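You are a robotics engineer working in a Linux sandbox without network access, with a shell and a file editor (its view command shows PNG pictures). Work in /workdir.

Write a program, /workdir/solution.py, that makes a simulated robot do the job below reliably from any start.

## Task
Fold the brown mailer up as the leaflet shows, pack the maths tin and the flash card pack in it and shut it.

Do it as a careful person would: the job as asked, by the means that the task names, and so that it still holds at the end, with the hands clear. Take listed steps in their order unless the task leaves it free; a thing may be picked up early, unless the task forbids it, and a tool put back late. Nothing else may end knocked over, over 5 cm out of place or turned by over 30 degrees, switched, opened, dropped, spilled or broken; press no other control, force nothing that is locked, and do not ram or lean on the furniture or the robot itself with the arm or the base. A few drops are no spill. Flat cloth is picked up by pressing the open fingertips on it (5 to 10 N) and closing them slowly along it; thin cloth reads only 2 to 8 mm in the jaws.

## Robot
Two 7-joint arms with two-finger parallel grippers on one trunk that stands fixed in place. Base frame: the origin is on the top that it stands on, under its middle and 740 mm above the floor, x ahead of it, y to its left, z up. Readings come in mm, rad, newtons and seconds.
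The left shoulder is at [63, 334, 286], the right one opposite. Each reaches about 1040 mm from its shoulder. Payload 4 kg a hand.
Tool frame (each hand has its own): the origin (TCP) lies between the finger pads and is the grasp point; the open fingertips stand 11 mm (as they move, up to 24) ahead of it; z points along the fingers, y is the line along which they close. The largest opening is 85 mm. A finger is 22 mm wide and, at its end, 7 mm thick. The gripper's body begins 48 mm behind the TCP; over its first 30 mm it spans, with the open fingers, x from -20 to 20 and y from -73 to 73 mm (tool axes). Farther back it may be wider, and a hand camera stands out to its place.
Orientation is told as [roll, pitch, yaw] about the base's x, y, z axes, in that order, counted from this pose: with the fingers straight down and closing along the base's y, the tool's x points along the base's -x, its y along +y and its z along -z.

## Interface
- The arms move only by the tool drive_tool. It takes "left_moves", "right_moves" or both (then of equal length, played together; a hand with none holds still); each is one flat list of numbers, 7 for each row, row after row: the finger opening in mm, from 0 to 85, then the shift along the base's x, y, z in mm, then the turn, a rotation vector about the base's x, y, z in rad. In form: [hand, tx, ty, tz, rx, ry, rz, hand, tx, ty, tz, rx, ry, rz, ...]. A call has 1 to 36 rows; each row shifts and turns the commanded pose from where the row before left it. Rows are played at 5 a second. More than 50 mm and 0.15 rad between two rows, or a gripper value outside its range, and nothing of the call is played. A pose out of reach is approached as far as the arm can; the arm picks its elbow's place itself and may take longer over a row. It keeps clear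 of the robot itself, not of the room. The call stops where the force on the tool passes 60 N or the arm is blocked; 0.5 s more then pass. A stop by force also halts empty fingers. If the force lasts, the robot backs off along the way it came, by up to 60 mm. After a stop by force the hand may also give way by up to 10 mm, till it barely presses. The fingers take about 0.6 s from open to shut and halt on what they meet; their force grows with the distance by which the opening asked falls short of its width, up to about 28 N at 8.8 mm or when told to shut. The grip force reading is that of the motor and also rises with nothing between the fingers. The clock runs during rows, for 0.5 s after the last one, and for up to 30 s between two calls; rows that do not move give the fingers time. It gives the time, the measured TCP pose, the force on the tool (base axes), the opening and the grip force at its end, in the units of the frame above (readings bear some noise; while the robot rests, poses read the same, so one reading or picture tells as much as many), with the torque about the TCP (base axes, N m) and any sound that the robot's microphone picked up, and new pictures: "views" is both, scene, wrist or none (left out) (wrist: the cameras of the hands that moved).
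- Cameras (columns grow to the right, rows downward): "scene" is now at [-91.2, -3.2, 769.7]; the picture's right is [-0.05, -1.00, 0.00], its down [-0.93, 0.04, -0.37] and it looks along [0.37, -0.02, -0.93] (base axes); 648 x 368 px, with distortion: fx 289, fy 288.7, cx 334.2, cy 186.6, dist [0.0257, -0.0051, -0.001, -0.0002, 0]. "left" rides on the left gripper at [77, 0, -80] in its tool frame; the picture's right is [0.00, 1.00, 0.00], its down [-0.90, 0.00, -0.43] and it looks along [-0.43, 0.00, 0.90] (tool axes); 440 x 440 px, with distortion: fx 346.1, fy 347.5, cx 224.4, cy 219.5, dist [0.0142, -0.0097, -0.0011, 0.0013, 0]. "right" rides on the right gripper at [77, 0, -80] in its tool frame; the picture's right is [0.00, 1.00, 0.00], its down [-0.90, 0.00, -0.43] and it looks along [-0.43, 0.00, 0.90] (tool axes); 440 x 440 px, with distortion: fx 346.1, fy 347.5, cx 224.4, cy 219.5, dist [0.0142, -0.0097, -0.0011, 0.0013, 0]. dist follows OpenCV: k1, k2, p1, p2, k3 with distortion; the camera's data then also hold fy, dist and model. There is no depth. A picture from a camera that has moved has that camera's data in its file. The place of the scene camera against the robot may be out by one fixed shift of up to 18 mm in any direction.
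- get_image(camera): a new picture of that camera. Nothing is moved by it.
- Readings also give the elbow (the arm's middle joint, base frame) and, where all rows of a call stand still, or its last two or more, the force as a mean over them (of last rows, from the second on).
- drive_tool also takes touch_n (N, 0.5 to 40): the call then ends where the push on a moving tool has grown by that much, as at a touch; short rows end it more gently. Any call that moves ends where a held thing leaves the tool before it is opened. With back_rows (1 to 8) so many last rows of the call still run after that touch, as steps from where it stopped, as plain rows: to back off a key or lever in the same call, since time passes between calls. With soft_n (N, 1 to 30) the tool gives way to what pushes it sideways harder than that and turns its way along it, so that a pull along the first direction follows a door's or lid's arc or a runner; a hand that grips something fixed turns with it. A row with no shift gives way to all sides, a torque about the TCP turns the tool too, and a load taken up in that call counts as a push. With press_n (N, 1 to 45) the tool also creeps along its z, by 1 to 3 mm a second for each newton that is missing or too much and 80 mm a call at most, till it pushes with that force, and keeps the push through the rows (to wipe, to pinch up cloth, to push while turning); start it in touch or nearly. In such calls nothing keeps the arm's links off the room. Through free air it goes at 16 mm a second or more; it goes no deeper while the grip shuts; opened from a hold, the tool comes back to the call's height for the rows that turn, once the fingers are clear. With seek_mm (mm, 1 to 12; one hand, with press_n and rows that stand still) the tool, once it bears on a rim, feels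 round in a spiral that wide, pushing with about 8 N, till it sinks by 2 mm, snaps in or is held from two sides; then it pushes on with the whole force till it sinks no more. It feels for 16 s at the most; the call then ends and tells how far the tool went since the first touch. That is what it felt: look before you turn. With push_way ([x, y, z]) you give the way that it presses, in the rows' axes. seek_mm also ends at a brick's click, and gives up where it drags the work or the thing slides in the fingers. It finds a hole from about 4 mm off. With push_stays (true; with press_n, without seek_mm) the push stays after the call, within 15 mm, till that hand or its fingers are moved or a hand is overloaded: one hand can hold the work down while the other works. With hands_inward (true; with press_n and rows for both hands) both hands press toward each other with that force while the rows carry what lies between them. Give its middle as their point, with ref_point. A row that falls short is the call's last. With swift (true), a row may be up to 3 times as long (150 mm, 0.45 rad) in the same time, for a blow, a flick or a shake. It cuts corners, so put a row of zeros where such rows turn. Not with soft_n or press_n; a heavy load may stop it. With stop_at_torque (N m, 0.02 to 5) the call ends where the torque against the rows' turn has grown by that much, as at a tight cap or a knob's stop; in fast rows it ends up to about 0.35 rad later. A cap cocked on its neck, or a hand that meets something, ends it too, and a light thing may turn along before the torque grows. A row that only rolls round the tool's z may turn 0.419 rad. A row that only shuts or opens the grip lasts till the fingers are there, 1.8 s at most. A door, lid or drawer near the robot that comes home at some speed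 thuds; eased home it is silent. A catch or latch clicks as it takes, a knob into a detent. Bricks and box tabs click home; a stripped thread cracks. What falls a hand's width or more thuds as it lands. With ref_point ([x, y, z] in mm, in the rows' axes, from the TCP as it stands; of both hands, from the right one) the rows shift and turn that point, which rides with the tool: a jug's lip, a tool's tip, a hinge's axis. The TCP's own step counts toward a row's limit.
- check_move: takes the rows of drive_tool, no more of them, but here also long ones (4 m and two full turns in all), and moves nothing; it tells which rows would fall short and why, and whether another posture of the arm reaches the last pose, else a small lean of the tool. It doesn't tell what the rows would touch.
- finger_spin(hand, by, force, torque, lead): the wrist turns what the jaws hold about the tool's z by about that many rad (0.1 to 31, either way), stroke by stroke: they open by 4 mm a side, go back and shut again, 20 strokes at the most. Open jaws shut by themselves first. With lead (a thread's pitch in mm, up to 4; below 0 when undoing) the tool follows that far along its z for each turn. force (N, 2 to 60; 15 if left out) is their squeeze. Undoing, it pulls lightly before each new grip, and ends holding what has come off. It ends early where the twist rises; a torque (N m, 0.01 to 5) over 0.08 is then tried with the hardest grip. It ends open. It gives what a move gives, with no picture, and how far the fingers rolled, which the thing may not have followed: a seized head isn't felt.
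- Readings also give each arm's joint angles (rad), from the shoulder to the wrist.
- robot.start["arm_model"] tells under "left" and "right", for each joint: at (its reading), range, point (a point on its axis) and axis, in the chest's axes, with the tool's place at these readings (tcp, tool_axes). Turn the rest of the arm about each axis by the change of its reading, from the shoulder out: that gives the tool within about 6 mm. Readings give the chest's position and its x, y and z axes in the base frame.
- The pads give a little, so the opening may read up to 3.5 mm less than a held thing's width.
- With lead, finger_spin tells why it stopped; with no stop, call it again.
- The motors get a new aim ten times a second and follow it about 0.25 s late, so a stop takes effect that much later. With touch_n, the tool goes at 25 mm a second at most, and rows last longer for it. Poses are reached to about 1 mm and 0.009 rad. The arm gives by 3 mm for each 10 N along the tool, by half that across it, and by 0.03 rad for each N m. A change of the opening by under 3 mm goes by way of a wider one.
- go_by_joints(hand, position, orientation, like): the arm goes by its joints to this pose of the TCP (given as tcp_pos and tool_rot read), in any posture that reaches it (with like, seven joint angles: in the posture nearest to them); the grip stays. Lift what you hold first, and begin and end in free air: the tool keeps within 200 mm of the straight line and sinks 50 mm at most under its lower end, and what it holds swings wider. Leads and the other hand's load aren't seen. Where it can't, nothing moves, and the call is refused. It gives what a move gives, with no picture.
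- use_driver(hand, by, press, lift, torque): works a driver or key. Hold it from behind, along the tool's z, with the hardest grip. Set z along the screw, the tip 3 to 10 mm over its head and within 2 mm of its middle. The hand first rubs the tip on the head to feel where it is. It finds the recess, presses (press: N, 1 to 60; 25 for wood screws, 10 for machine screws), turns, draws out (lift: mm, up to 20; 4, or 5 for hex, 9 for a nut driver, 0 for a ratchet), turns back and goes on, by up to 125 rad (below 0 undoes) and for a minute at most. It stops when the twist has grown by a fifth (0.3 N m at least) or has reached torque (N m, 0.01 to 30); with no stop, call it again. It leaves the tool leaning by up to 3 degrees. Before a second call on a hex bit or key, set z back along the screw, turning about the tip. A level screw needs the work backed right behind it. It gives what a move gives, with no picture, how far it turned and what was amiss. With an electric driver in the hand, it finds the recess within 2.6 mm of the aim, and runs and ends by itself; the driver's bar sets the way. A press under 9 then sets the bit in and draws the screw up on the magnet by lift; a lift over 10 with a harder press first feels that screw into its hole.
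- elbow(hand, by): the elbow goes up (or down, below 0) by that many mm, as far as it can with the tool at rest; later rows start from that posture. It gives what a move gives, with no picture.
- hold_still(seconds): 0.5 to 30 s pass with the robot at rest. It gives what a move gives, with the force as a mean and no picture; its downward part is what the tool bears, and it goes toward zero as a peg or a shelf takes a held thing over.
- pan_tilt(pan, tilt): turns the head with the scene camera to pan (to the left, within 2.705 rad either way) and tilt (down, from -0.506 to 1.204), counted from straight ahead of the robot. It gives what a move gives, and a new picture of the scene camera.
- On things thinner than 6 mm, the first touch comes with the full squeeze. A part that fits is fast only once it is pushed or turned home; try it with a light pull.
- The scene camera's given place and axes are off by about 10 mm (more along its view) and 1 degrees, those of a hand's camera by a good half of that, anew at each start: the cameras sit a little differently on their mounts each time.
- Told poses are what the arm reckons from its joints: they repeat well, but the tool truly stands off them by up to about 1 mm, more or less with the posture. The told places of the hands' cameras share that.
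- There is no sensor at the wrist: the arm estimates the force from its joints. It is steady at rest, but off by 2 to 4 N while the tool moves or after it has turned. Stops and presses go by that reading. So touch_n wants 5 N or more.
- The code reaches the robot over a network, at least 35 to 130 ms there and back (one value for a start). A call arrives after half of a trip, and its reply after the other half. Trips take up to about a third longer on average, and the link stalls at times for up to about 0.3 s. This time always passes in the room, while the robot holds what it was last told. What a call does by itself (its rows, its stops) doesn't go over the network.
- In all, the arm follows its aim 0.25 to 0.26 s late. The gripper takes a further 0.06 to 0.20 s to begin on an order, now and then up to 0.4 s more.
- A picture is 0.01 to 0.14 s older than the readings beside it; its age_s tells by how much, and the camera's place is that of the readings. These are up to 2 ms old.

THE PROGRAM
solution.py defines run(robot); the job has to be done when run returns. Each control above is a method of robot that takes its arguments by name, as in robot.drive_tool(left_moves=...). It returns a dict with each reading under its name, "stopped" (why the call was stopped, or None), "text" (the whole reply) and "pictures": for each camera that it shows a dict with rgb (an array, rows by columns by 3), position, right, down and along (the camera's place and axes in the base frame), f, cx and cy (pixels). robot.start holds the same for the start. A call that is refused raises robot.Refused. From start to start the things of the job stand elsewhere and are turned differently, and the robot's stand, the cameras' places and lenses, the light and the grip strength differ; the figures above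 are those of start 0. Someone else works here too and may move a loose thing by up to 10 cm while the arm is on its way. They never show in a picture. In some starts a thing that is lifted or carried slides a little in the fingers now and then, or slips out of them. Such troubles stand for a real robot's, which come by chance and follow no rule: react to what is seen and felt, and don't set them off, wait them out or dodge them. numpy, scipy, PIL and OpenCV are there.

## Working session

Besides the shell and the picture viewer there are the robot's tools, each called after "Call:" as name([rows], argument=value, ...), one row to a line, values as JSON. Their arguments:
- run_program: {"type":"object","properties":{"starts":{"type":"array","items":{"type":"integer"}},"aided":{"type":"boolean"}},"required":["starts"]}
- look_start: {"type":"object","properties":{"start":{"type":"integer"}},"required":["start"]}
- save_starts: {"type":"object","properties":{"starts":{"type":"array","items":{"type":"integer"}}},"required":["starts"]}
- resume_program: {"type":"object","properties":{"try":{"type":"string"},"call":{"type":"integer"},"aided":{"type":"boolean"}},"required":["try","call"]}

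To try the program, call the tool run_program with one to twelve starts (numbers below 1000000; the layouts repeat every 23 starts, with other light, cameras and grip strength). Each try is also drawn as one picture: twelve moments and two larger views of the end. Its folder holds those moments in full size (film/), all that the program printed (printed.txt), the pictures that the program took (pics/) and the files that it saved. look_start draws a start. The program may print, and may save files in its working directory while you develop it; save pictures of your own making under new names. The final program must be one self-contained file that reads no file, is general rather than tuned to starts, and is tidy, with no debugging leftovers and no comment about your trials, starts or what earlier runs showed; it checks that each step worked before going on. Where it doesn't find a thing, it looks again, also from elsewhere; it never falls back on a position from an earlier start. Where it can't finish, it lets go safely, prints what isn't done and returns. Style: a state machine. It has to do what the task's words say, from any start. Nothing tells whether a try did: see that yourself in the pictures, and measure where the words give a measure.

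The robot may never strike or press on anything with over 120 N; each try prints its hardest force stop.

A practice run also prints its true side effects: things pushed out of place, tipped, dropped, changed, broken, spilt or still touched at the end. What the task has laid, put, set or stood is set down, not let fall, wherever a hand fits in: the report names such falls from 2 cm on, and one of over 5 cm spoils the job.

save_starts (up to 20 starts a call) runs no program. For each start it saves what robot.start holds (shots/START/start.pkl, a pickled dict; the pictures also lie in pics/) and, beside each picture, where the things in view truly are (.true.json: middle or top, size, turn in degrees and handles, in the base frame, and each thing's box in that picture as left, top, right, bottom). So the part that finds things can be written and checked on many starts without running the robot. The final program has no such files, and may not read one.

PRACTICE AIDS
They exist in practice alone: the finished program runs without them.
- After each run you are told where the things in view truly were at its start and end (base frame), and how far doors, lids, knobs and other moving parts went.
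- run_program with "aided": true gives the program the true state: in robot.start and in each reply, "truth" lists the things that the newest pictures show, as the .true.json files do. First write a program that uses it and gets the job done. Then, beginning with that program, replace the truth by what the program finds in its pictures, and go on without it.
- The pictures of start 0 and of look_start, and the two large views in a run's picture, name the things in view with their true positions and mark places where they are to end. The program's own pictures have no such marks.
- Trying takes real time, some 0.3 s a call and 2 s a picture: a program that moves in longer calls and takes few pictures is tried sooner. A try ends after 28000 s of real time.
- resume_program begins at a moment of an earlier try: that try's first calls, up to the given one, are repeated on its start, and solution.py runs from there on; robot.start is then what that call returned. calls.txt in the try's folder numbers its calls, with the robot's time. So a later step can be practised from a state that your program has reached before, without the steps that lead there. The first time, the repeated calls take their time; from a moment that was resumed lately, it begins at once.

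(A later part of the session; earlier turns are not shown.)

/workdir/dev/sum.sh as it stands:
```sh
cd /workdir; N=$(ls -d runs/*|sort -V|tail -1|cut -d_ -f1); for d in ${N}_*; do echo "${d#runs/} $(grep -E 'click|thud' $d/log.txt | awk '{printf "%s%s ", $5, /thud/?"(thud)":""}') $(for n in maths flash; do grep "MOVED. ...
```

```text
truly, parts that move: brown mailer left front ear turns from 90 (shut) to 0 (open) degrees: -0 at the start, -0 to 150.6 on the way, 89.5 at the end; brown mailer left outer wall turns from 90 (shut) to 0 (open) degrees: 0 at the start, 0 to 90.4 on the way, 89.5 at the end; brown mailer left wall top turns from 90 (shut) to 0 (open) degrees: 0 at the start, 0 to 98.2 on the way, 89.7 at the end; brown mailer left inner wall turns from 90 (shut) to 0 (open) degrees: 0 at the start, 0 to 108.9 on the way, 89.7 at the end; brown mailer left back ear turns from 90 (shut) to 0 (open) degrees: 0 at the start, -0.1 to 146.4 on the way, 89.6 at the end; brown mailer front wall turns from 90 (shut) to 0 (open) degrees: 0 at the start, 0 to 90 on the way, 84.7 at the end; brown mailer back wall turns from 90 (shut) to 0 (open) degrees: -0 at the start, -0 to 134.1 on the way, 87.4 at the end; brown mailer left lid wing turns from 90 (shut) to 0 (open) degrees: 0 at the start, 0 to 172 on the way, 101.2 at the end
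The mailer is folded, packed and shut.

start 110: the program ran to its end; ended at 666 s after 339 calls; force stops 0; side effects: none; picture: runs/095_start110/film.png
truly, at the start (base frame, mm): brown mailer middle [162.0, 145.0, 2.0], turned 101.0 degrees; maths tin middle [93.0, -162.0, 9.0], turned 15.0 degrees; brown mailer inside top [159.0, 144.0, 3.0], turned 101.0 degrees; flash card pack middle [203.0, 611.0, 9.0], turned -95.0 degrees; brown mailer left front ear middle [282.0, 30.0, 2.0], turned to -0.0 degrees (shut 90.0, open 0.0); brown mailer front wall middle [259.0, 163.0, 2.0], turned to 0.0 degrees (shut 90.0, open 0.0); brown mailer left outer wall middle [188.0, 7.0, 2.0], turned to 0.0 degrees (shut 90.0, open 0.0); brown mailer left wall top middle [195.0, -27.0, 2.0], turned to 0.0 degrees (shut 90.0, open 0.0); leaflet middle [-151.0, 559.0, 133.0], turned 101.0 degrees; brown mailer left inner wall middle [201.0, -61.0, 2.0], turned to 0.0 degrees (shut 90.0, open 0.0); brown mailer right front ear middle [233.0, 295.0, 2.0], turned to -0.0 degrees (shut 90.0, open 0.0)
truly, at the end (base frame, mm): brown mailer middle [217.0, 4.0, 2.0], turned 52.0 degrees; brown mailer right wall top middle [281.0, 88.0, 64.0], turned to 91.3 degrees (shut 90.0, open 0.0); brown mailer right outer wall middle [283.0, 90.0, 33.0], turned to 89.5 degrees (shut 90.0, open 0.0); brown mailer right front ear middle [312.0, 63.0, 34.0], turned to 89.5 degrees (shut 90.0, open 0.0); brown mailer right inner wall middle [279.0, 85.0, 33.0], turned to 88.1 degrees (shut 90.0, open 0.0); brown mailer right lid wing middle [271.0, 78.0, 43.0], turned to 103.2 degrees (shut 90.0, open 0.0); brown mailer front wall middle [272.0, -38.0, 33.0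], turned to 84.9 degrees (shut 90.0, open 0.0); brown mailer tuck flap middle [266.0, -34.0, 38.0], turned to 87.4 degrees (shut 90.0, open 0.0); brown mailer left front ear middle [184.0, -103.0, 34.0], turned to 89.5 degrees (shut 90.0, open 0.0); brown mailer left wall top middle [153.0, -79.0, 64.0], turned to 91.9 degrees (shut 90.0, open 0.0); brown mailer lid middle [214.0, 6.0, 66.0], turned to 91.2 degrees (shut 90.0, open 0.0); brown mailer left lid wing middle [159.0, -68.0, 42.0], turned to 101.6 degrees (shut 90.0, open 0.0); brown mailer left inner wall middle [155.0, -76.0, 33.0], turned to 87.5 degrees (shut 90.0, open 0.0); brown mailer left outer wall middle [151.0, -82.0, 33.0], turned to 89.5 degrees (shut 90.0, open 0.0); brown mailer back wall middle [163.0, 45.0, 33.0], turned to 87.9 degrees (shut 90.0, open 0.0)
truly, parts that move: brown mailer left front ear turns from 90 (shut) to 0 (open) degrees: -0 at the start, -0 to 152.7 on the way, 89.5 at the end; brown mailer front wall turns from 90 (shut) to 0 (open) degrees: 0 at the start, 0 to 90 on the way, 84.9 at the end; brown mailer left outer wall turns from 90 (shut) to 0 (open) degrees: 0 at the start, -0.1 to 90.4 on the way, 89.5 at the end; brown mailer left wall top turns from 90 (shut) to 0 (open) degrees: 0 at the start, 0 to 99.3 on the way, 91.9 at the end; brown mailer left inner wall turns from 90 (shut) to 0 (open) degrees: 0 at the start, 0 to 109.7 on the way, 87.5 at the end; brown mailer right front ear turns from 90 (shut) to 0 (open) degrees: -0 at the start, -0 to 151.5 on the way, 89.5 at the end; brown mailer right outer wall turns from 90 (shut) to 0 (open) degrees: 0 at the start, 0 to 90.4 on the way, 89.5 at the end; brown mailer right wall top turns from 90 (shut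) to 0 (open) degrees: 0 at the start, 0 to 96.3 on the way, 91.3 at the end
The mailer is folded, packed and shut.

start 93: the program ran to its end; ended at 638 s after 334 calls; force stops 0; side effects: none; picture: runs/095_start93/film.png
truly, at the start (base frame, mm): brown mailer middle [222.0, -74.0, 2.0], turned 107.0 degrees; maths tin middle [261.0, -404.0, 9.0], turned -168.0 degrees; brown mailer inside top [218.0, -75.0, 3.0], turned 107.0 degrees; flash card pack middle [247.0, 367.0, 9.0], turned 128.0 degrees; brown mailer left front ear middle [353.0, -175.0, 2.0], turned to -0.0 degrees (shut 90.0, open 0.0); brown mailer left inner wall middle [282.0, -274.0, 2.0], turned to 0.0 degrees (shut 90.0, open 0.0); brown mailer left wall top middle [272.0, -241.0, 2.0], turned to 0.0 degrees (shut 90.0, open 0.0); brown mailer left outer wall middle [262.0, -208.0, 2.0], turned to 0.0 degrees (shut 90.0, open 0.0); brown mailer front wall middle [315.0, -46.0, 2.0], turned to 0.0 degrees (shut 90.0, open 0.0); brown mailer right front ear middle [275.0, 83.0, 2.0], turned to -0.0 degrees (shut 90.0, open 0.0); brown mailer left back ear middle [168.0, -231.0, 2.0], turned to 0.0 degrees (shut 90.0, open 0.0)
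truly, at the end (base frame, mm): brown mailer middle [231.0, 3.0, 2.0], turned 54.0 degrees; brown mailer right wall top middle [293.0, 87.0, 64.0], turned to 92.1 degrees (shut 90.0, open 0.0); brown mailer right outer wall middle [295.0, 90.0, 33.0], turned to 89.5 degrees (shut 90.0, open 0.0); brown mailer right inner wall middle [291.0, 84.0, 33.0], turned to 87.3 degrees (shut 90.0, open 0.0); brown mailer right front ear middle [325.0, 64.0, 34.0], turned to 89.5 degrees (shut 90.0, open 0.0); brown mailer right lid wing middle [284.0, 77.0, 41.0], turned to 103.2 degrees (shut 90.0, open 0.0); brown mailer front wall middle [287.0, -38.0, 33.0], turned to 85.1 degrees (shut 90.0, open 0.0); brown mailer tuck flap middle [281.0, -35.0, 36.0], turned to 87.5 degrees (shut 90.0, open 0.0); brown mailer left front ear middle [200.0, -105.0, 34.0], turned to 89.5 degrees (shut 90.0, open 0.0); brown mailer left wall top middle [168.0, -82.0, 64.0], turned to 93.0 degrees (shut 90.0, open 0.0); brown mailer lid middle [228.0, 4.0, 64.0], turned to 91.5 degrees (shut 90.0, open 0.0); brown mailer left lid wing middle [175.0, -71.0, 41.0], turned to 101.5 degrees (shut 90.0, open 0.0); brown mailer left inner wall middle [171.0, -79.0, 33.0], turned to 86.4 degrees (shut 90.0, open 0.0); brown mailer left outer wall middle [167.0, -85.0, 33.0], turned to 89.6 degrees (shut 90.0, open 0.0); brown mailer back wall middle [177.0, 42.0, 33.0], turned to 88.7 degrees (shut 90.0, open 0.0)
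truly, parts that move: brown mailer left front ear turns from 90 (shut) to 0 (open) degrees: -0 at the start, -0 to 151.8 on the way, 89.5 at the end; brown mailer left inner wall turns from 90 (shut) to 0 (open) degrees: 0 at the start, 0 to 108.7 on the way, 86.4 at the end; brown mailer left wall top turns from 90 (shut) to 0 (open) degrees: 0 at the start, 0 to 99.1 on the way, 93 at the end; brown mailer left outer wall turns from 90 (shut) to 0 (open) degrees: 0 at the start, 0 to 90.4 on the way, 89.6 at the end; brown mailer front wall turns from 90 (shut) to 0 (open) degrees: 0 at the start, 0 to 89.9 on the way, 85.1 at the end; brown mailer right front ear turns from 90 (shut) to 0 (open) degrees: -0 at the start, -0 to 150.5 on the way, 89.5 at the end; brown mailer left back ear turns from 90 (shut) to 0 (open) degrees: 0 at the start, -0.1 to 145.4 on the way, 89.6 at the end; brown mailer right outer wall turns from 90 (shut) to 0 (open) degrees: 0 at the start, 0 to 90.3 on the way, 89.5 at the end
The mailer is folded, packed and shut.

start 109: the program ran to its end; ended at 702 s after 379 calls; force stops 1, the hardest at 60 N; side effects: none; picture: runs/095_start109/film.png
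truly, at the start (base frame, mm): brown mailer middle [199.0, 106.0, 2.0], turned 112.0 degrees; maths tin middle [172.0, -207.0, 9.0], turned -49.0 degrees; brown mailer inside top [195.0, 105.0, 3.0], turned 112.0 degrees; flash card pack middle [20.0, 466.0, 9.0], turned 25.0 degrees; brown mailer left front ear middle [338.0, 17.0, 2.0], turned to -0.0 degrees (shut 90.0, open 0.0); brown mailer left outer wall middle [250.0, -24.0, 2.0], turned to 0.0 degrees (shut 90.0, open 0.0); brown mailer left wall top middle [263.0, -56.0, 2.0], turned to 0.0 degrees (shut 90.0, open 0.0); brown mailer front wall middle [290.0, 142.0, 2.0], turned to 0.0 degrees (shut 90.0, open 0.0); brown mailer left inner wall middle [276.0, -88.0, 2.0], turned to 0.0 degrees (shut 90.0, open 0.0); brown mailer left back ear middle [159.0, -55.0, 2.0], turned to 0.0 degrees (shut 90.0, open 0.0); brown mailer back wall middle [108.0, 70.0, 2.0], turned to -0.0 degrees (shut 90.0, open 0.0); brown mailer right front ear middle [239.0, 267.0, 2.0], turned to -0.0 degrees (shut 90.0, open 0.0); brown mailer right outer wall middle [147.0, 237.0, 2.0], turned to 0.0 degrees (shut 90.0, open 0.0)
truly, at the end (base frame, mm): brown mailer middle [231.0, 0.0, 2.0], turned 52.0 degrees; brown mailer right wall top middle [296.0, 84.0, 65.0], turned to 89.5 degrees (shut 90.0, open 0.0); brown mailer right outer wall middle [298.0, 86.0, 33.0], turned to 89.5 degrees (shut 90.0, open 0.0); brown mailer right lid wing middle [287.0, 73.0, 44.0], turned to 103.2 degrees (shut 90.0, open 0.0); brown mailer right inner wall middle [293.0, 81.0, 34.0], turned to 89.8 degrees (shut 90.0, open 0.0); brown mailer right front ear middle [327.0, 59.0, 34.0], turned to 89.5 degrees (shut 90.0, open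 0.0); brown mailer tuck flap middle [281.0, -38.0, 41.0], turned to 88.8 degrees (shut 90.0, open 0.0); brown mailer front wall middle [286.0, -42.0, 33.0], turned to 84.7 degrees (shut 90.0, open 0.0); brown mailer left front ear middle [198.0, -107.0, 34.0], turned to 89.5 degrees (shut 90.0, open 0.0); brown mailer left wall top middle [167.0, -83.0, 65.0], turned to 90.1 degrees (shut 90.0, open 0.0); brown mailer lid middle [229.0, 2.0, 67.0], turned to 89.5 degrees (shut 90.0, open 0.0); brown mailer left lid wing middle [174.0, -72.0, 44.0], turned to 101.3 degrees (shut 90.0, open 0.0); brown mailer left outer wall middle [165.0, -86.0, 33.0], turned to 89.5 degrees (shut 90.0, open 0.0); brown mailer back wall middle [178.0, 42.0, 33.0], turned to 88.5 degrees (shut 90.0, open 0.0)
truly, parts that move: brown mailer left front ear turns from 90 (shut) to 0 (open) degrees: -0 at the start, -0 to 152.4 on the way, 89.5 at the end; brown mailer left outer wall turns from 90 (shut) to 0 (open) degrees: 0 at the start, -0.1 to 90.4 on the way, 89.5 at the end; brown mailer left wall top turns from 90 (shut) to 0 (open) degrees: 0 at the start, 0 to 98.1 on the way, 90.1 at the end; brown mailer front wall turns from 90 (shut) to 0 (open) degrees: 0 at the start, 0 to 90.3 on the way, 84.7 at the end; brown mailer left inner wall turns from 90 (shut) to 0 (open) degrees: 0 at the start, 0 to 108.9 on the way, 89.3 at the end; brown mailer left back ear turns from 90 (shut) to 0 (open) degrees: 0 at the start, -0.1 to 147.1 on the way, 89.6 at the end; brown mailer back wall turns from 90 (shut) to 0 (open) degrees: -0 at the start, -0 to 134.2 on the way, 88.5 at the end; brown mailer right front ear turns from 90 (shut) to 0 (open) degrees: -0 at the start, -0 to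 151.7 on the way, 89.5 at the end
Could not raise the front wall: stopped in row 7 (right hand): the force on the tool passed its limit at 60 N (the readings are from after the stop); the commanded pose is now the measured one
The mailer is folded, packed and shut.

start 114: the program ran to its end; ended at 701 s after 367 calls; force stops 0; side effects: none; picture: runs/095_start114/film.png
truly, at the start (base frame, mm): brown mailer middle [154.0, 121.0, 2.0], turned 87.0 degrees; maths tin middle [179.0, -219.0, 9.0], turned 36.0 degrees; brown mailer inside top [150.0, 122.0, 3.0], turned 87.0 degrees; flash card pack middle [201.0, 528.0, 9.0], turned -179.0 degrees; brown mailer left front ear middle [244.0, -18.0, 2.0], turned to -0.0 degrees (shut 90.0, open 0.0); brown mailer front wall middle [252.0, 116.0, 2.0], turned to 0.0 degrees (shut 90.0, open 0.0); brown mailer left outer wall middle [147.0, -18.0, 2.0], turned to 0.0 degrees (shut 90.0, open 0.0); brown mailer left wall top middle [145.0, -53.0, 2.0], turned to 0.0 degrees (shut 90.0, open 0.0); brown mailer left inner wall middle [143.0, -88.0, 2.0], turned to 0.0 degrees (shut 90.0, open 0.0); brown mailer right front ear middle [258.0, 251.0, 2.0], turned to -0.0 degrees (shut 90.0, open 0.0); brown mailer right inner wall middle [166.0, 330.0, 2.0], turned to 0.0 degrees (shut 90.0, open 0.0); brown mailer right wall top middle [164.0, 296.0, 2.0], turned to 0.0 degrees (shut 90.0, open 0.0); brown mailer right outer wall middle [162.0, 261.0, 2.0], turned to 0.0 degrees (shut 90.0, open 0.0)
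truly, at the end (base frame, mm): brown mailer middle [223.0, 1.0, 2.0], turned 54.0 degrees; brown mailer right wall top middle [286.0, 86.0, 65.0], turned to 88.3 degrees (shut 90.0, open 0.0); brown mailer right outer wall middle [287.0, 89.0, 33.0], turned to 89.5 degrees (shut 90.0, open 0.0); brown mailer right front ear middle [317.0, 63.0, 34.0], turned to 89.5 degrees (shut 90.0, open 0.0); brown mailer right inner wall middle [283.0, 83.0, 34.0], turned to 91.1 degrees (shut 90.0, open 0.0); brown mailer right lid wing middle [277.0, 76.0, 43.0], turned to 103.2 degrees (shut 90.0, open 0.0); brown mailer front wall middle [279.0, -40.0, 33.0], turned to 84.6 degrees (shut 90.0, open 0.0); brown mailer tuck flap middle [274.0, -36.0, 39.0], turned to 88.6 degrees (shut 90.0, open 0.0); brown mailer left front ear middle [193.0, -107.0, 34.0], turned to 89.5 degrees (shut 90.0, open 0.0); brown mailer left wall top middle [161.0, -83.0, 65.0], turned to 89.7 degrees (shut 90.0, open 0.0); brown mailer lid middle [221.0, 3.0, 66.0], turned to 89.9 degrees (shut 90.0, open 0.0); brown mailer left lid wing middle [168.0, -72.0, 43.0], turned to 101.5 degrees (shut 90.0, open 0.0); brown mailer left outer wall middle [159.0, -86.0, 33.0], turned to 89.5 degrees (shut 90.0, open 0.0); brown mailer back wall middle [169.0, 41.0, 33.0], turned to 88.8 degrees (shut 90.0, open 0.0)
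truly, parts that move: brown mailer left front ear turns from 90 (shut) to 0 (open) degrees: -0 at the start, -0 to 150.9 on the way, 89.5 at the end; brown mailer front wall turns from 90 (shut) to 0 (open) degrees: 0 at the start, 0 to 90.1 on the way, 84.6 at the end; brown mailer left outer wall turns from 90 (shut) to 0 (open) degrees: 0 at the start, -0.3 to 90.4 on the way, 89.5 at the end; brown mailer left wall top turns from 90 (shut) to 0 (open) degrees: 0 at the start, 0 to 99.4 on the way, 89.7 at the end; brown mailer left inner wall turns from 90 (shut) to 0 (open) degrees: 0 at the start, 0 to 109.6 on the way, 89.7 at the end; brown mailer right front ear turns from 90 (shut) to 0 (open) degrees: -0 at the start, -0 to 151.9 on the way, 89.5 at the end; brown mailer right inner wall turns from 90 (shut) to 0 (open) degrees: 0 at the start, 0 to 107.5 on the way, 91.1 at the end; brown mailer right wall top turns from 90 (shut) to 0 (open) degrees: 0 at the start, 0 to 93.8 on the way, 88.3 at the end
Could not make room: stopped in row 13 (right hand): the held thing left the tool; the commanded pose is now the measured one
The mailer is folded, packed and shut.

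start 102: the program ran to its end; ended at 650 s after 333 calls; force stops 0; side effects: none; picture: runs/095_start102/film.png
truly, at the start (base frame, mm): brown mailer middle [147.0, 118.0, 2.0], turned 81.0 degrees; maths tin middle [7.0, -119.0, 9.0], turned 150.0 degrees; brown mailer inside top [143.0, 119.0, 3.0], turned 81.0 degrees; flash card pack middle [218.0, 460.0, 9.0], turned -151.0 degrees; brown mailer front wall middle [244.0, 102.0, 2.0], turned to 0.0 degrees (shut 90.0, open 0.0); brown mailer left front ear middle [221.0, -31.0, 2.0], turned to -0.0 degrees (shut 90.0, open 0.0); brown mailer right front ear middle [265.0, 235.0, 2.0], turned to -0.0 degrees (shut 90.0, open 0.0); brown mailer left outer wall middle [125.0, -20.0, 2.0], turned to 0.0 degrees (shut 90.0, open 0.0); brown mailer left wall top middle [119.0, -55.0, 2.0], turned to 0.0 degrees (shut 90.0, open 0.0); brown mailer left inner wall middle [113.0, -88.0, 2.0], turned to 0.0 degrees (shut 90.0, open 0.0); brown mailer right outer wall middle [170.0, 256.0, 2.0], turned to 0.0 degrees (shut 90.0, open 0.0); brown mailer right wall top middle [176.0, 290.0, 2.0], turned to 0.0 degrees (shut 90.0, open 0.0); brown mailer back wall middle [51.0, 134.0, 2.0], turned to -0.0 degrees (shut 90.0, open 0.0); brown mailer right inner wall middle [182.0, 324.0, 2.0], turned to 0.0 degrees (shut 90.0, open 0.0)
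truly, at the end (base frame, mm): brown mailer middle [228.0, 0.0, 2.0], turned 54.0 degrees; brown mailer right wall top middle [290.0, 85.0, 64.0], turned to 91.7 degrees (shut 90.0, open 0.0); brown mailer right outer wall middle [292.0, 88.0, 33.0], turned to 89.5 degrees (shut 90.0, open 0.0); brown mailer right front ear middle [322.0, 62.0, 34.0], turned to 89.5 degrees (shut 90.0, open 0.0); brown mailer right lid wing middle [282.0, 75.0, 43.0], turned to 103.2 degrees (shut 90.0, open 0.0); brown mailer right inner wall middle [288.0, 82.0, 33.0], turned to 87.6 degrees (shut 90.0, open 0.0); brown mailer tuck flap middle [279.0, -37.0, 40.0], turned to 88.9 degrees (shut 90.0, open 0.0); brown mailer front wall middle [284.0, -40.0, 33.0], turned to 85.1 degrees (shut 90.0, open 0.0); brown mailer left front ear middle [198.0, -108.0, 34.0], turned to 89.5 degrees (shut 90.0, open 0.0); brown mailer left wall top middle [166.0, -85.0, 64.0], turned to 93.7 degrees (shut 90.0, open 0.0); brown mailer lid middle [226.0, 2.0, 66.0], turned to 89.6 degrees (shut 90.0, open 0.0); brown mailer left lid wing middle [173.0, -74.0, 43.0], turned to 101.3 degrees (shut 90.0, open 0.0); brown mailer left inner wall middle [168.0, -81.0, 33.0], turned to 85.7 degrees (shut 90.0, open 0.0); brown mailer left outer wall middle [164.0, -87.0, 33.0], turned to 89.6 degrees (shut 90.0, open 0.0); brown mailer back wall middle [174.0, 40.0, 33.0], turned to 88.7 degrees (shut 90.0, open 0.0)
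truly, parts that move: brown mailer front wall turns from 90 (shut) to 0 (open) degrees: 0 at the start, 0 to 90.5 on the way, 85.1 at the end; brown mailer left front ear turns from 90 (shut) to 0 (open) degrees: -0 at the start, -0 to 152.5 on the way, 89.5 at the end; brown mailer right front ear turns from 90 (shut) to 0 (open) degrees: -0 at the start, -0 to 151.4 on the way, 89.5 at the end; brown mailer left outer wall turns from 90 (shut) to 0 (open) degrees: 0 at the start, -0.2 to 90.4 on the way, 89.6 at the end; brown mailer left wall top turns from 90 (shut) to 0 (open) degrees: 0 at the start, 0 to 99.1 on the way, 93.7 at the end; brown mailer left inner wall turns from 90 (shut) to 0 (open) degrees: 0 at the start, 0 to 106.3 on the way, 85.7 at the end; brown mailer right outer wall turns from 90 (shut) to 0 (open) degrees: 0 at the start, 0 to 90.2 on the way, 89.5 at the end; brown mailer right wall top turns from 90 (shut) to 0 (open) degrees: 0 at the start, 0 to 97.5 on the way, 91.7 at the end
The mailer is folded, packed and shut.

start 99: the program ran to its end; ended at 637 s after 332 calls; force stops 0; side effects: none; picture: runs/095_start99/film.png
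truly, at the start (base frame, mm): brown mailer middle [158.0, 3.0, 2.0], turned 106.0 degrees; maths tin middle [240.0, -347.0, 9.0], turned 147.0 degrees; brown mailer inside top [154.0, 2.0, 3.0], turned 106.0 degrees; flash card pack middle [207.0, 407.0, 9.0], turned -49.0 degrees; brown mailer left front ear middle [289.0, -99.0, 2.0], turned to -0.0 degrees (shut 90.0, open 0.0); brown mailer right front ear middle [213.0, 160.0, 2.0], turned to -0.0 degrees (shut 90.0, open 0.0); brown mailer left inner wall middle [217.0, -198.0, 2.0], turned to 0.0 degrees (shut 90.0, open 0.0); brown mailer left wall top middle [207.0, -165.0, 2.0], turned to 0.0 degrees (shut 90.0, open 0.0); brown mailer left outer wall middle [197.0, -131.0, 2.0], turned to 0.0 degrees (shut 90.0, open 0.0); brown mailer front wall middle [252.0, 30.0, 2.0], turned to 0.0 degrees (shut 90.0, open 0.0)
truly, at the end (base frame, mm): brown mailer middle [228.0, 0.0, 2.0], turned 54.0 degrees; brown mailer right wall top middle [290.0, 85.0, 65.0], turned to 91.0 degrees (shut 90.0, open 0.0); brown mailer right outer wall middle [292.0, 88.0, 33.0], turned to 89.5 degrees (shut 90.0, open 0.0); brown mailer right front ear middle [322.0, 62.0, 34.0], turned to 89.5 degrees (shut 90.0, open 0.0); brown mailer right lid wing middle [282.0, 74.0, 44.0], turned to 103.2 degrees (shut 90.0, open 0.0); brown mailer right inner wall middle [288.0, 82.0, 33.0], turned to 88.4 degrees (shut 90.0, open 0.0); brown mailer tuck flap middle [279.0, -37.0, 40.0], turned to 88.9 degrees (shut 90.0, open 0.0); brown mailer front wall middle [285.0, -41.0, 33.0], turned to 84.8 degrees (shut 90.0, open 0.0); brown mailer left front ear middle [199.0, -109.0, 34.0], turned to 89.5 degrees (shut 90.0, open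 0.0); brown mailer left wall top middle [167.0, -86.0, 65.0], turned to 90.9 degrees (shut 90.0, open 0.0); brown mailer lid middle [226.0, 1.0, 66.0], turned to 89.6 degrees (shut 90.0, open 0.0); brown mailer left lid wing middle [174.0, -75.0, 43.0], turned to 101.2 degrees (shut 90.0, open 0.0); brown mailer left inner wall middle [169.0, -83.0, 33.0], turned to 88.5 degrees (shut 90.0, open 0.0); brown mailer left outer wall middle [165.0, -88.0, 33.0], turned to 89.5 degrees (shut 90.0, open 0.0); brown mailer back wall middle [174.0, 39.0, 33.0], turned to 88.7 degrees (shut 90.0, open 0.0)
truly, parts that move: brown mailer left front ear turns from 90 (shut) to 0 (open) degrees: -0 at the start, -0 to 150.7 on the way, 89.5 at the end; brown mailer right front ear turns from 90 (shut) to 0 (open) degrees: -0 at the start, -0 to 149.2 on the way, 89.5 at the end; brown mailer left inner wall turns from 90 (shut) to 0 (open) degrees: 0 at the start, 0 to 108.8 on the way, 88.5 at the end; brown mailer left wall top turns from 90 (shut) to 0 (open) degrees: 0 at the start, 0 to 98.9 on the way, 90.9 at the end; brown mailer left outer wall turns from 90 (shut) to 0 (open) degrees: 0 at the start, 0 to 90.4 on the way, 89.5 at the end; brown mailer front wall turns from 90 (shut) to 0 (open) degrees: 0 at the start, 0 to 89.9 on the way, 84.8 at the end; brown mailer right outer wall turns from 90 (shut) to 0 (open) degrees: 0 at the start, 0 to 90.4 on the way, 89.5 at the end; brown mailer right wall top turns from 90 (shut) to 0 (open) degrees: 0 at the start, 0 to 94.5 on the way, 91 at the end
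The mailer is folded, packed and shut.
```

```bash
sh /workdir/dev/sum.sh
```

```text
095_start101 squeeze:1243 squeeze:1243   220,3,12,-127,0  226,-3,29,53,0 
095_start102 squeeze:1235 squeeze:1243   220,5,12,57,0  226,2,29,56,0 
095_start104 squeeze:1243 squeeze:1243   233,5,12,54,0  233,-2,29,54,0 
095_start109 squeeze:1243 squeeze:1243   231,5,12,-128,0  229,-4,29,-127,0 
54 !! raise_front:1050 stopped in row 7 (right hand): the force on the tool passed its limit at 60 N (the readings are from after the stop); the commanded pose is now the
095_start110 squeeze:1243 squeeze:1243   212,6,12,52,0  215,4,29,52,0 
095_start114 squeeze:1243 squeeze:1243   222,11,12,-126,0  220,3,29,53,0 
095_start93 squeeze:1243 squeeze:1243   228,4,12,-127,0  234,-1,29,-127,0 
095_start94 squeeze:1243 squeeze:1243   231,11,12,-131,0  236,4,29,-131,0 
095_start95 squeeze:1243 squeeze:1243   227,-1,12,54,0  232,-6,29,-128,0 
095_start96 squeeze:1243 squeeze:1243   233,6,12,56,0  241,-1,29,56,0 
095_start98 squeeze:1243 squeeze:1243   232,0,12,53,0  240,-2,29,53,0 
095_start99 squeeze:1243 squeeze:1243   230,5,12,-125,0  231,-3,29,-125,0 
```

```bash
cd /workdir; ls; ls runs | tail -15; wc -l src/*.py; cat runs/095_start109/log.txt | head -90
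```

```text
dev
pics
runs
shots
solution.py
src
start0
092_start87
093_start78
094_start78
095_start101
095_start102
095_start104
095_start109
095_start110
095_start114
095_start93
095_start94
095_start95
095_start96
095_start98
095_start99
  178 src/a_geometry.py
  122 src/b_models.py
  183 src/c_vision.py
  116 src/d_rig.py
   97 src/e_planning.py
  816 src/f_job.py
   89 src/z_dev.py
 1601 total
== 0 find the things from call 0 t 0.0
1 . 7.5 go survey:973 r p 330,-650,280 F 0,-1,-3 w 85.1 q -53,17,-4,92,1,72,-1 
2 . 15.2 go survey:973 l p 330,650,280 F -2,-1,-2 w 85.1 q -54,17,-5,92,1,72,-2 
3 . 16.5 pa survey:974 
5 . 23.0 go survey:982 l p 247,170,320 F -3,0,-2 w 85.1 q 34,-8,-6,111,-1,77,-109 
7 . 27.0 go survey:982 l p 293,104,320 F -4,-1,-3 w 85.1 q 37,3,-7,101,0,76,-45 
9 . 30.7 go survey:982 l p 247,38,320 F -3,-1,-2 w 85.1 q 41,6,-17,98,2,76,11 
11 . 34.1 dr survey:984 l p 290,521,300 F -4,-1,-3 w 85.1 q -2,-1,37,109,1,72,9 
13 . 37.4 go survey:986 l p 330,650,280 F -2,-1,-2 w 85.1 q -55,17,-6,92,2,72,-2 
14 . 44.7 go survey:982 r p 247,38,320 F 1,0,-1 w 85.1 q 61,15,-2,87,1,78,-134 
16 . 49.4 go survey:982 r p 293,104,320 F 1,0,-3 w 85.1 q 70,26,14,71,-6,84,-57 
18 . 53.5 go survey:982 r p 247,170,320 F 1,0,-2 w 85.1 q 80,32,20,62,-11,88,8 
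20 . 58.5 dr survey:984 r p 291,-519,300 F 1,0,-2 w 85.1 q 60,-24,76,109,24,78,-21 
22 . 64.4 go survey:986 r p 330,-649,280 F 1,1,-2 w 85.1 q -54,17,-5,92,1,72,-1 
22 SPOT maths True 1.00 171,-208,0,-49,0 err -1,-1,0,0 tilt 0
22 SPOT flash True 0.97 21,466,0,25,0 err 1,0,0,0 tilt 0
== 1 make room from call 22 t 64.4
23 . 74.7 go hover:1349 r p 131,-161,220 F 0,3,-4 w 85.1 q 90,15,-11,122,21,78,18 
24 . hover:1352 every row is in reach
25 . 76.0 dr hover:1353 r p 131,-160,120 F 0,3,-3 w 74.0 q 93,29,-8,129,25,59,9 
27 SPOT maths True 0.98 174,-210,0,-50,0 err 2,-3,0,-1 tilt 0
28 . 77.8 dr shift:1309 r p 166,-200,56 F 0,3,-4 w 74.0 q 92,39,-2,139,37,41,1 
29 SLID maths 0 0.88 true -4,0,0 tilt 0
30 . 80.8 dr shift:1311 r p 166,-200,27 F -1,2,-3 w 54.0 q 93,45,0,139,40,35,-4 
31 SLID maths 2 0.83 true -3,1,0 tilt 0
32 MOVED shift:1314 maths 172,-207,9,-49,0 > 204,-520,44,-180,0
32 . 85.5 dr shift:1314 r p 213,-519,62 F 2,1,-4 w 54.0 q -12,44,25,118,5,54,31 
33 SLID maths 2 0.80 true -4,0,0 tilt 0
34 MOVED shift:1318 maths 204,-520,44,-180,0 > 205,-520,20,-180,0
34 . 87.0 dr shift:1318 r p 214,-519,39 F 1,1,-4 w 54.0 q -12,47,24,118,4,50,31 
35 MOVED shift:1319 maths 205,-520,20,-180,0 > 206,-520,9,-180,0
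35 . 88.1 dr shift:1319 r p 215,-519,27 F 1,1,-4 w 54.0 q -13,49,23,118,3,49,31 
36 . 90.2 dr shift:1321 r p 215,-519,27 F 1,1,-3 w 68.0 q -13,49,23,118,3,49,31 
37 . 92.0 dr shift:1322 r p 215,-520,148 F 1,1,-4 w 68.4 q -10,32,27,115,8,67,32 
38 SPOT maths True 1.00 206,-518,0,-180,0 err 0,2,0,0 tilt 0
39 . 93.5 dr leave:1359 r p 254,-520,260 F 2,1,-4 w 85.1 q -6,24,29,100,10,90,33 
== 2 raise the front wall from call 39 t 93.5
40 . 98.4 go stand_ready:897 r p 390,-220,211 F 1,-1,-2 w 85.1 q -15,25,-18,103,-18,70,-48 
41 . 101.5 go stand_ready:897 l p 390,220,210 F -5,0,-1 w 85.1 q -16,25,-18,103,-18,71,-48 
44 LOOK 3 0.92 198,106,22 err -1,0,0
45 . 105.1 dr raise_front:1037 r p 206,71,34 F 2,0,-2 w 0.0 q 52,38,-13,120,-11,14,-120 
46 LOOK 1 0.98 198,106,22 err -1,0,0
47 . 107.0 dr raise_front:1040 r p 206,71,28 F -2,-4,16 w 0.0 q 52,39,-13,120,-11,13,-120 
48 . 107.8 dr raise_front:1041 r p 206,71,28 F -3,-6,25 w 0.0 q 53,39,-13,120,-11,13,-120 
49 . 109.8 dr raise_front:1042 l p 334,171,100 F -3,-2,-3 w 59.9 q 18,22,-16,127,14,32,-62 
51 LOOK 2 0.94 198,106,21 err -1,-1,-1
52 . 111.5 dr raise_front:1045 l p 334,172,26 F -4,-1,-2 w 59.9 q 25,34,-8,131,20,17,-68 
53 . 114.1 dr raise_front:1048 l p 326,167,20 F 8,5,-1 w 59.6 q 29,34,-5,133,19,13,-70 
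54 . 115.9 dr raise_front:1050 l p 322,169,26 F -4,-1,-1 w 59.9 q 20,32,-8,141,19,-3,-67 
54 !! raise_front:1050 stopped in row 7 (right hand): the force on the tool passed its limit at 60 N (the readings are from after the stop); the commanded pose is now the measured one
55 . 117.3 dr let_go:913 l p 322,169,26 F -4,-2,-1 w 84.8 q 19,32,-8,141,19,-2,-67 
56 . 118.8 dr let_go:913 l p 314,183,115 F -3,0,-1 w 84.8 q -3,16,-32,138,10,20,-58 
57 . 121.2 dr let_go:913 l p 314,182,281 F -3,1,-2 w 84.8 q -21,-7,-39,118,-13,61,-34 
58 . 122.8 dr let_go:913 r p 206,71,28 F 0,0,-1 w 25.2 q 52,39,-13,120,-11,13,-120 
59 . 124.3 dr let_go:913 r p 214,50,116 F 2,0,-2 w 24.8 q 50,25,-13,119,-12,28,-119 
60 . 126.9 dr let_go:913 r p 214,50,280 F 1,0,-3 w 24.8 q 50,10,-11,103,-10,59,-124 
61 . 131.4 go stand_ready:897 r p 390,-220,210 F 1,0,-4 w 24.8 q -15,25,-17,103,-19,71,-48 
62 . 133.4 dr stand_ready:899 r p 390,-220,210 F 1,0,-4 w 84.8 q -15,25,-17,103,-19,71,-48 
63 . 135.6 go stand_ready:897 l p 390,220,210 F -3,-1,-1 w 84.8 q -16,25,-19,103,-18,70,-49 
64 . 136.8 dr stand_ready:899 l p 390,220,210 F -3,-1,0 w 84.8 q -16,25,-19,103,-18,70,-49 
67 LOOK 3 0.92 194,105,23 err -1,0,0
== 2 raise the front wall from call 67 t 136.8
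70 LOOK 3 0.92 194,105,23 err -1,0,0
71 . 141.0 dr raise_front:1037 r p 202,69,34 F 1,-1,-2 w 0.0 q 53,37,-13,120,-11,14,-119 
72 LOOK 1 0.98 194,105,23 err -1,0,0
73 . 143.0 dr raise_front:1040 r p 203,70,28 F -1,-5,17 w 0.0 q 53,39,-13,120,-12,13,-118 
74 . 143.7 dr raise_front:1041 r p 203,70,28 F -2,-6,24 w 0.0 q 53,39,-13,120,-12,13,-118 
75 . 145.5 dr raise_front:1042 l p 329,174,100 F -4,-3,-1 w 60.5 q 18,22,-16,128,14,31,-64 
77 LOOK 2 0.95 194,105,23 err -1,0,0
78 . 147.1 dr raise_front:1045 l p 329,173,26 F -4,-1,-2 w 60.5 q 26,33,-8,132,20,16,-70 
79 . 149.6 dr raise_front:1048 l p 321,169,19 F 7,5,-1 w 59.9 q 29,34,-5,133,20,13,-73 
80 . 153.4 dr raise_front:1050 l p 318,172,22 F -1,2,-1 w 60.5 q -16,56,-40,111,12,49,-54 
81 . 154.8 dr raise_front:1053 l p 313,168,34 F 2,3,-3 w 60.5 q -14,55,-41,110,12,52,-54 
82 . 160.8 dr raise_front:1054 l p 358,186,125 F -5,-1,-2 w 60.5 q -19,48,-46,100,8,70,-51 
83 . 161.9 dr raise_front:1055 r p 203,69,133 F 2,0,-3 w 0.0 q 52,24,-13,116,-10,32,-123 
84 . 164.3 dr stand_ready:896 r p 390,-221,209 F 2,0,-3 w 84.8 q -15,25,-17,104,-19,70,-47 
85 . 165.9 dr stand_ready:896 l p 390,220,210 F -4,-1,1 w 85.1 q -33,31,-45,103,-6,67,-62 
86 . 167.8 go stand_ready:897 l p 390,220,210 F -5,0,1 w 85.1 q -16,25,-19,103,-18,70,-49 
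89 LOOK 3 0.92 191,104,24 err 0,0,0 front=44/44
== 3 raise the back wall from call 89 t 167.8
90 . 172.0 dr hold_front:948 l p 306,231,95 F -4,-1,0 w 46.1 q -27,54,-45,106,9,68,45 
91 LOOK 1 0.97 191,103,24 err 0,-1,0 front=46/44
92 . 174.8 dr hold_front:950 l p 258,210,40 F -3,0,-1 w 2.9 q -24,58,-42,116,11,54,42 
93 . 175.7 dr hold_front:959 l p 248,205,50 F -4,-2,-1 w 2.9 q -18,45,-41,128,14,38,34 
94 . 177.9 dr slide:934 l p 264,120,49 F -4,-1,-1 w 3.2 q -12,43,-41,133,-2,18,15 
95 . 179.6 dr hold_front:962 l p 249,98,56 F -3,-2,8 w 2.9 q 42,28,-11,133,14,20,-29 
97 LOOK 2 0.81 267,3,55 err 0,-1,0 front=90/89
98 . 185.9 dr raise_back:1075 l p 237,105,84 F -2,0,-2 w 2.9 q 57,18,2,143,20,9,-40 r p 211,-307,33 F 1,-3,2 w 0.0 q -78,73,-42,126,14,48,131 
99 . 187.3 dr raise_back:1077 r p 197,-255,33 F 1,-7,0 w 0.0 q -74,75,-41,134,15,35,127 
100 . 191.5 dr raise_back:1083 l p 290,157,85 F -5,-1,0 w 50.0 q -36,53,-55,125,8,37,16 
```

```bash
cd /workdir; grep -n "^def \|^class \|    def " src/f_job.py
```

```text
5:def rest_pose(side):
9:def ready_pose(side):
14:def with_front(box, pose, angle):
19:def front_pinch(box, side, angle, opening, height=33):
24:def tipped(box, pose, side, angle):
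29:def side_grip(box, side, out, z, lean, opening):
34:def lid_frame(box, back=85, fold=0):
40:def wing_grip(lid, side, ahead, out, opening, along=72):
46:def corner_grip(box, fold, opening, lean, tuck=103):
65:def wall_shapes(side):
79:class Job:
82:    def __init__(self, robot):
94:    def views(self, *sides):
97:    def look(self, *sides, check=()):
104:        def settle(start, shape=()):
111:        def surprise(state):
114:        def score(state):
136:    def find(self, item):
152:    def spot(self, item, views, reach):
156:        def settle(start, **play):
175:    def slid(self, item, side):
179:        def agreement(slide):
189:    def beyond_box(self, item):
195:    def stand_ready(self, *sides):
205:    def let_go(self):
221:    def take_stock(self):
230:    def station(self, name):
234:    def slide(self, side, name):
242:    def hold_front(self, side, name):
273:    def survey(self):
299:    def clear_room(self):
317:    def raise_front(self):
326:        def press(spot, z):
329:        def scoop(finger, out, z, yaw, roll, lean):
334:        def arc(angle, radius=51):
365:    def raise_back(self):
372:        def under(angle, radius, v, lean):
376:        def outside(distance, ahead, height):
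383:            def press(z):
413:    def fold_ears(self, side):
419:            def push(angle, radius=42, above=0):
436:    def raise_side(self, side):
442:        def under(out, z):
445:        def arc(angle, radius=102):
459:    def rolled(self, side):
462:    def roll_wall(self, side):
486:    def hold_ears_down(self, side, box):
490:        def on_ears(angle, above=0, ahead=0):
504:    def press_wall(self, side, box, heading):
508:    def wipe_over(self, side, box):
512:        def way(*points):
527:    def squeeze(self, side, box):
531:        def astride(z, opening, lean=0):
552:    def press_across(self, side, box):
554:        def on_wall(z, away=0):
561:    def obstacles(self, item, side, fixed):
567:    def holds(self, item, fixed):
573:    def way_aside(self, item, taken, fixed):
579:        def handy(spot):
591:    def way_in(self, item, level):
608:    def shift(self, item, ways):
632:    def reach_for(self, item, ways):
646:    def hover(self, item, ways):
661:    def leave(self, side):
665:    def room_around(self, item):
670:    def pack(self, item):
682:    def fold_wing(self, side):
690:        def on_tuck(along, opening):
700:        def way(*points):
715:    def fold_tuck(self, lid):
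719:        def way(opening, *points):
729:    def lift_lid(self):
741:    def shut(self):
748:        def behind(u, z):
751:        def on_lid(fold, lean):
799:def run(robot):
```

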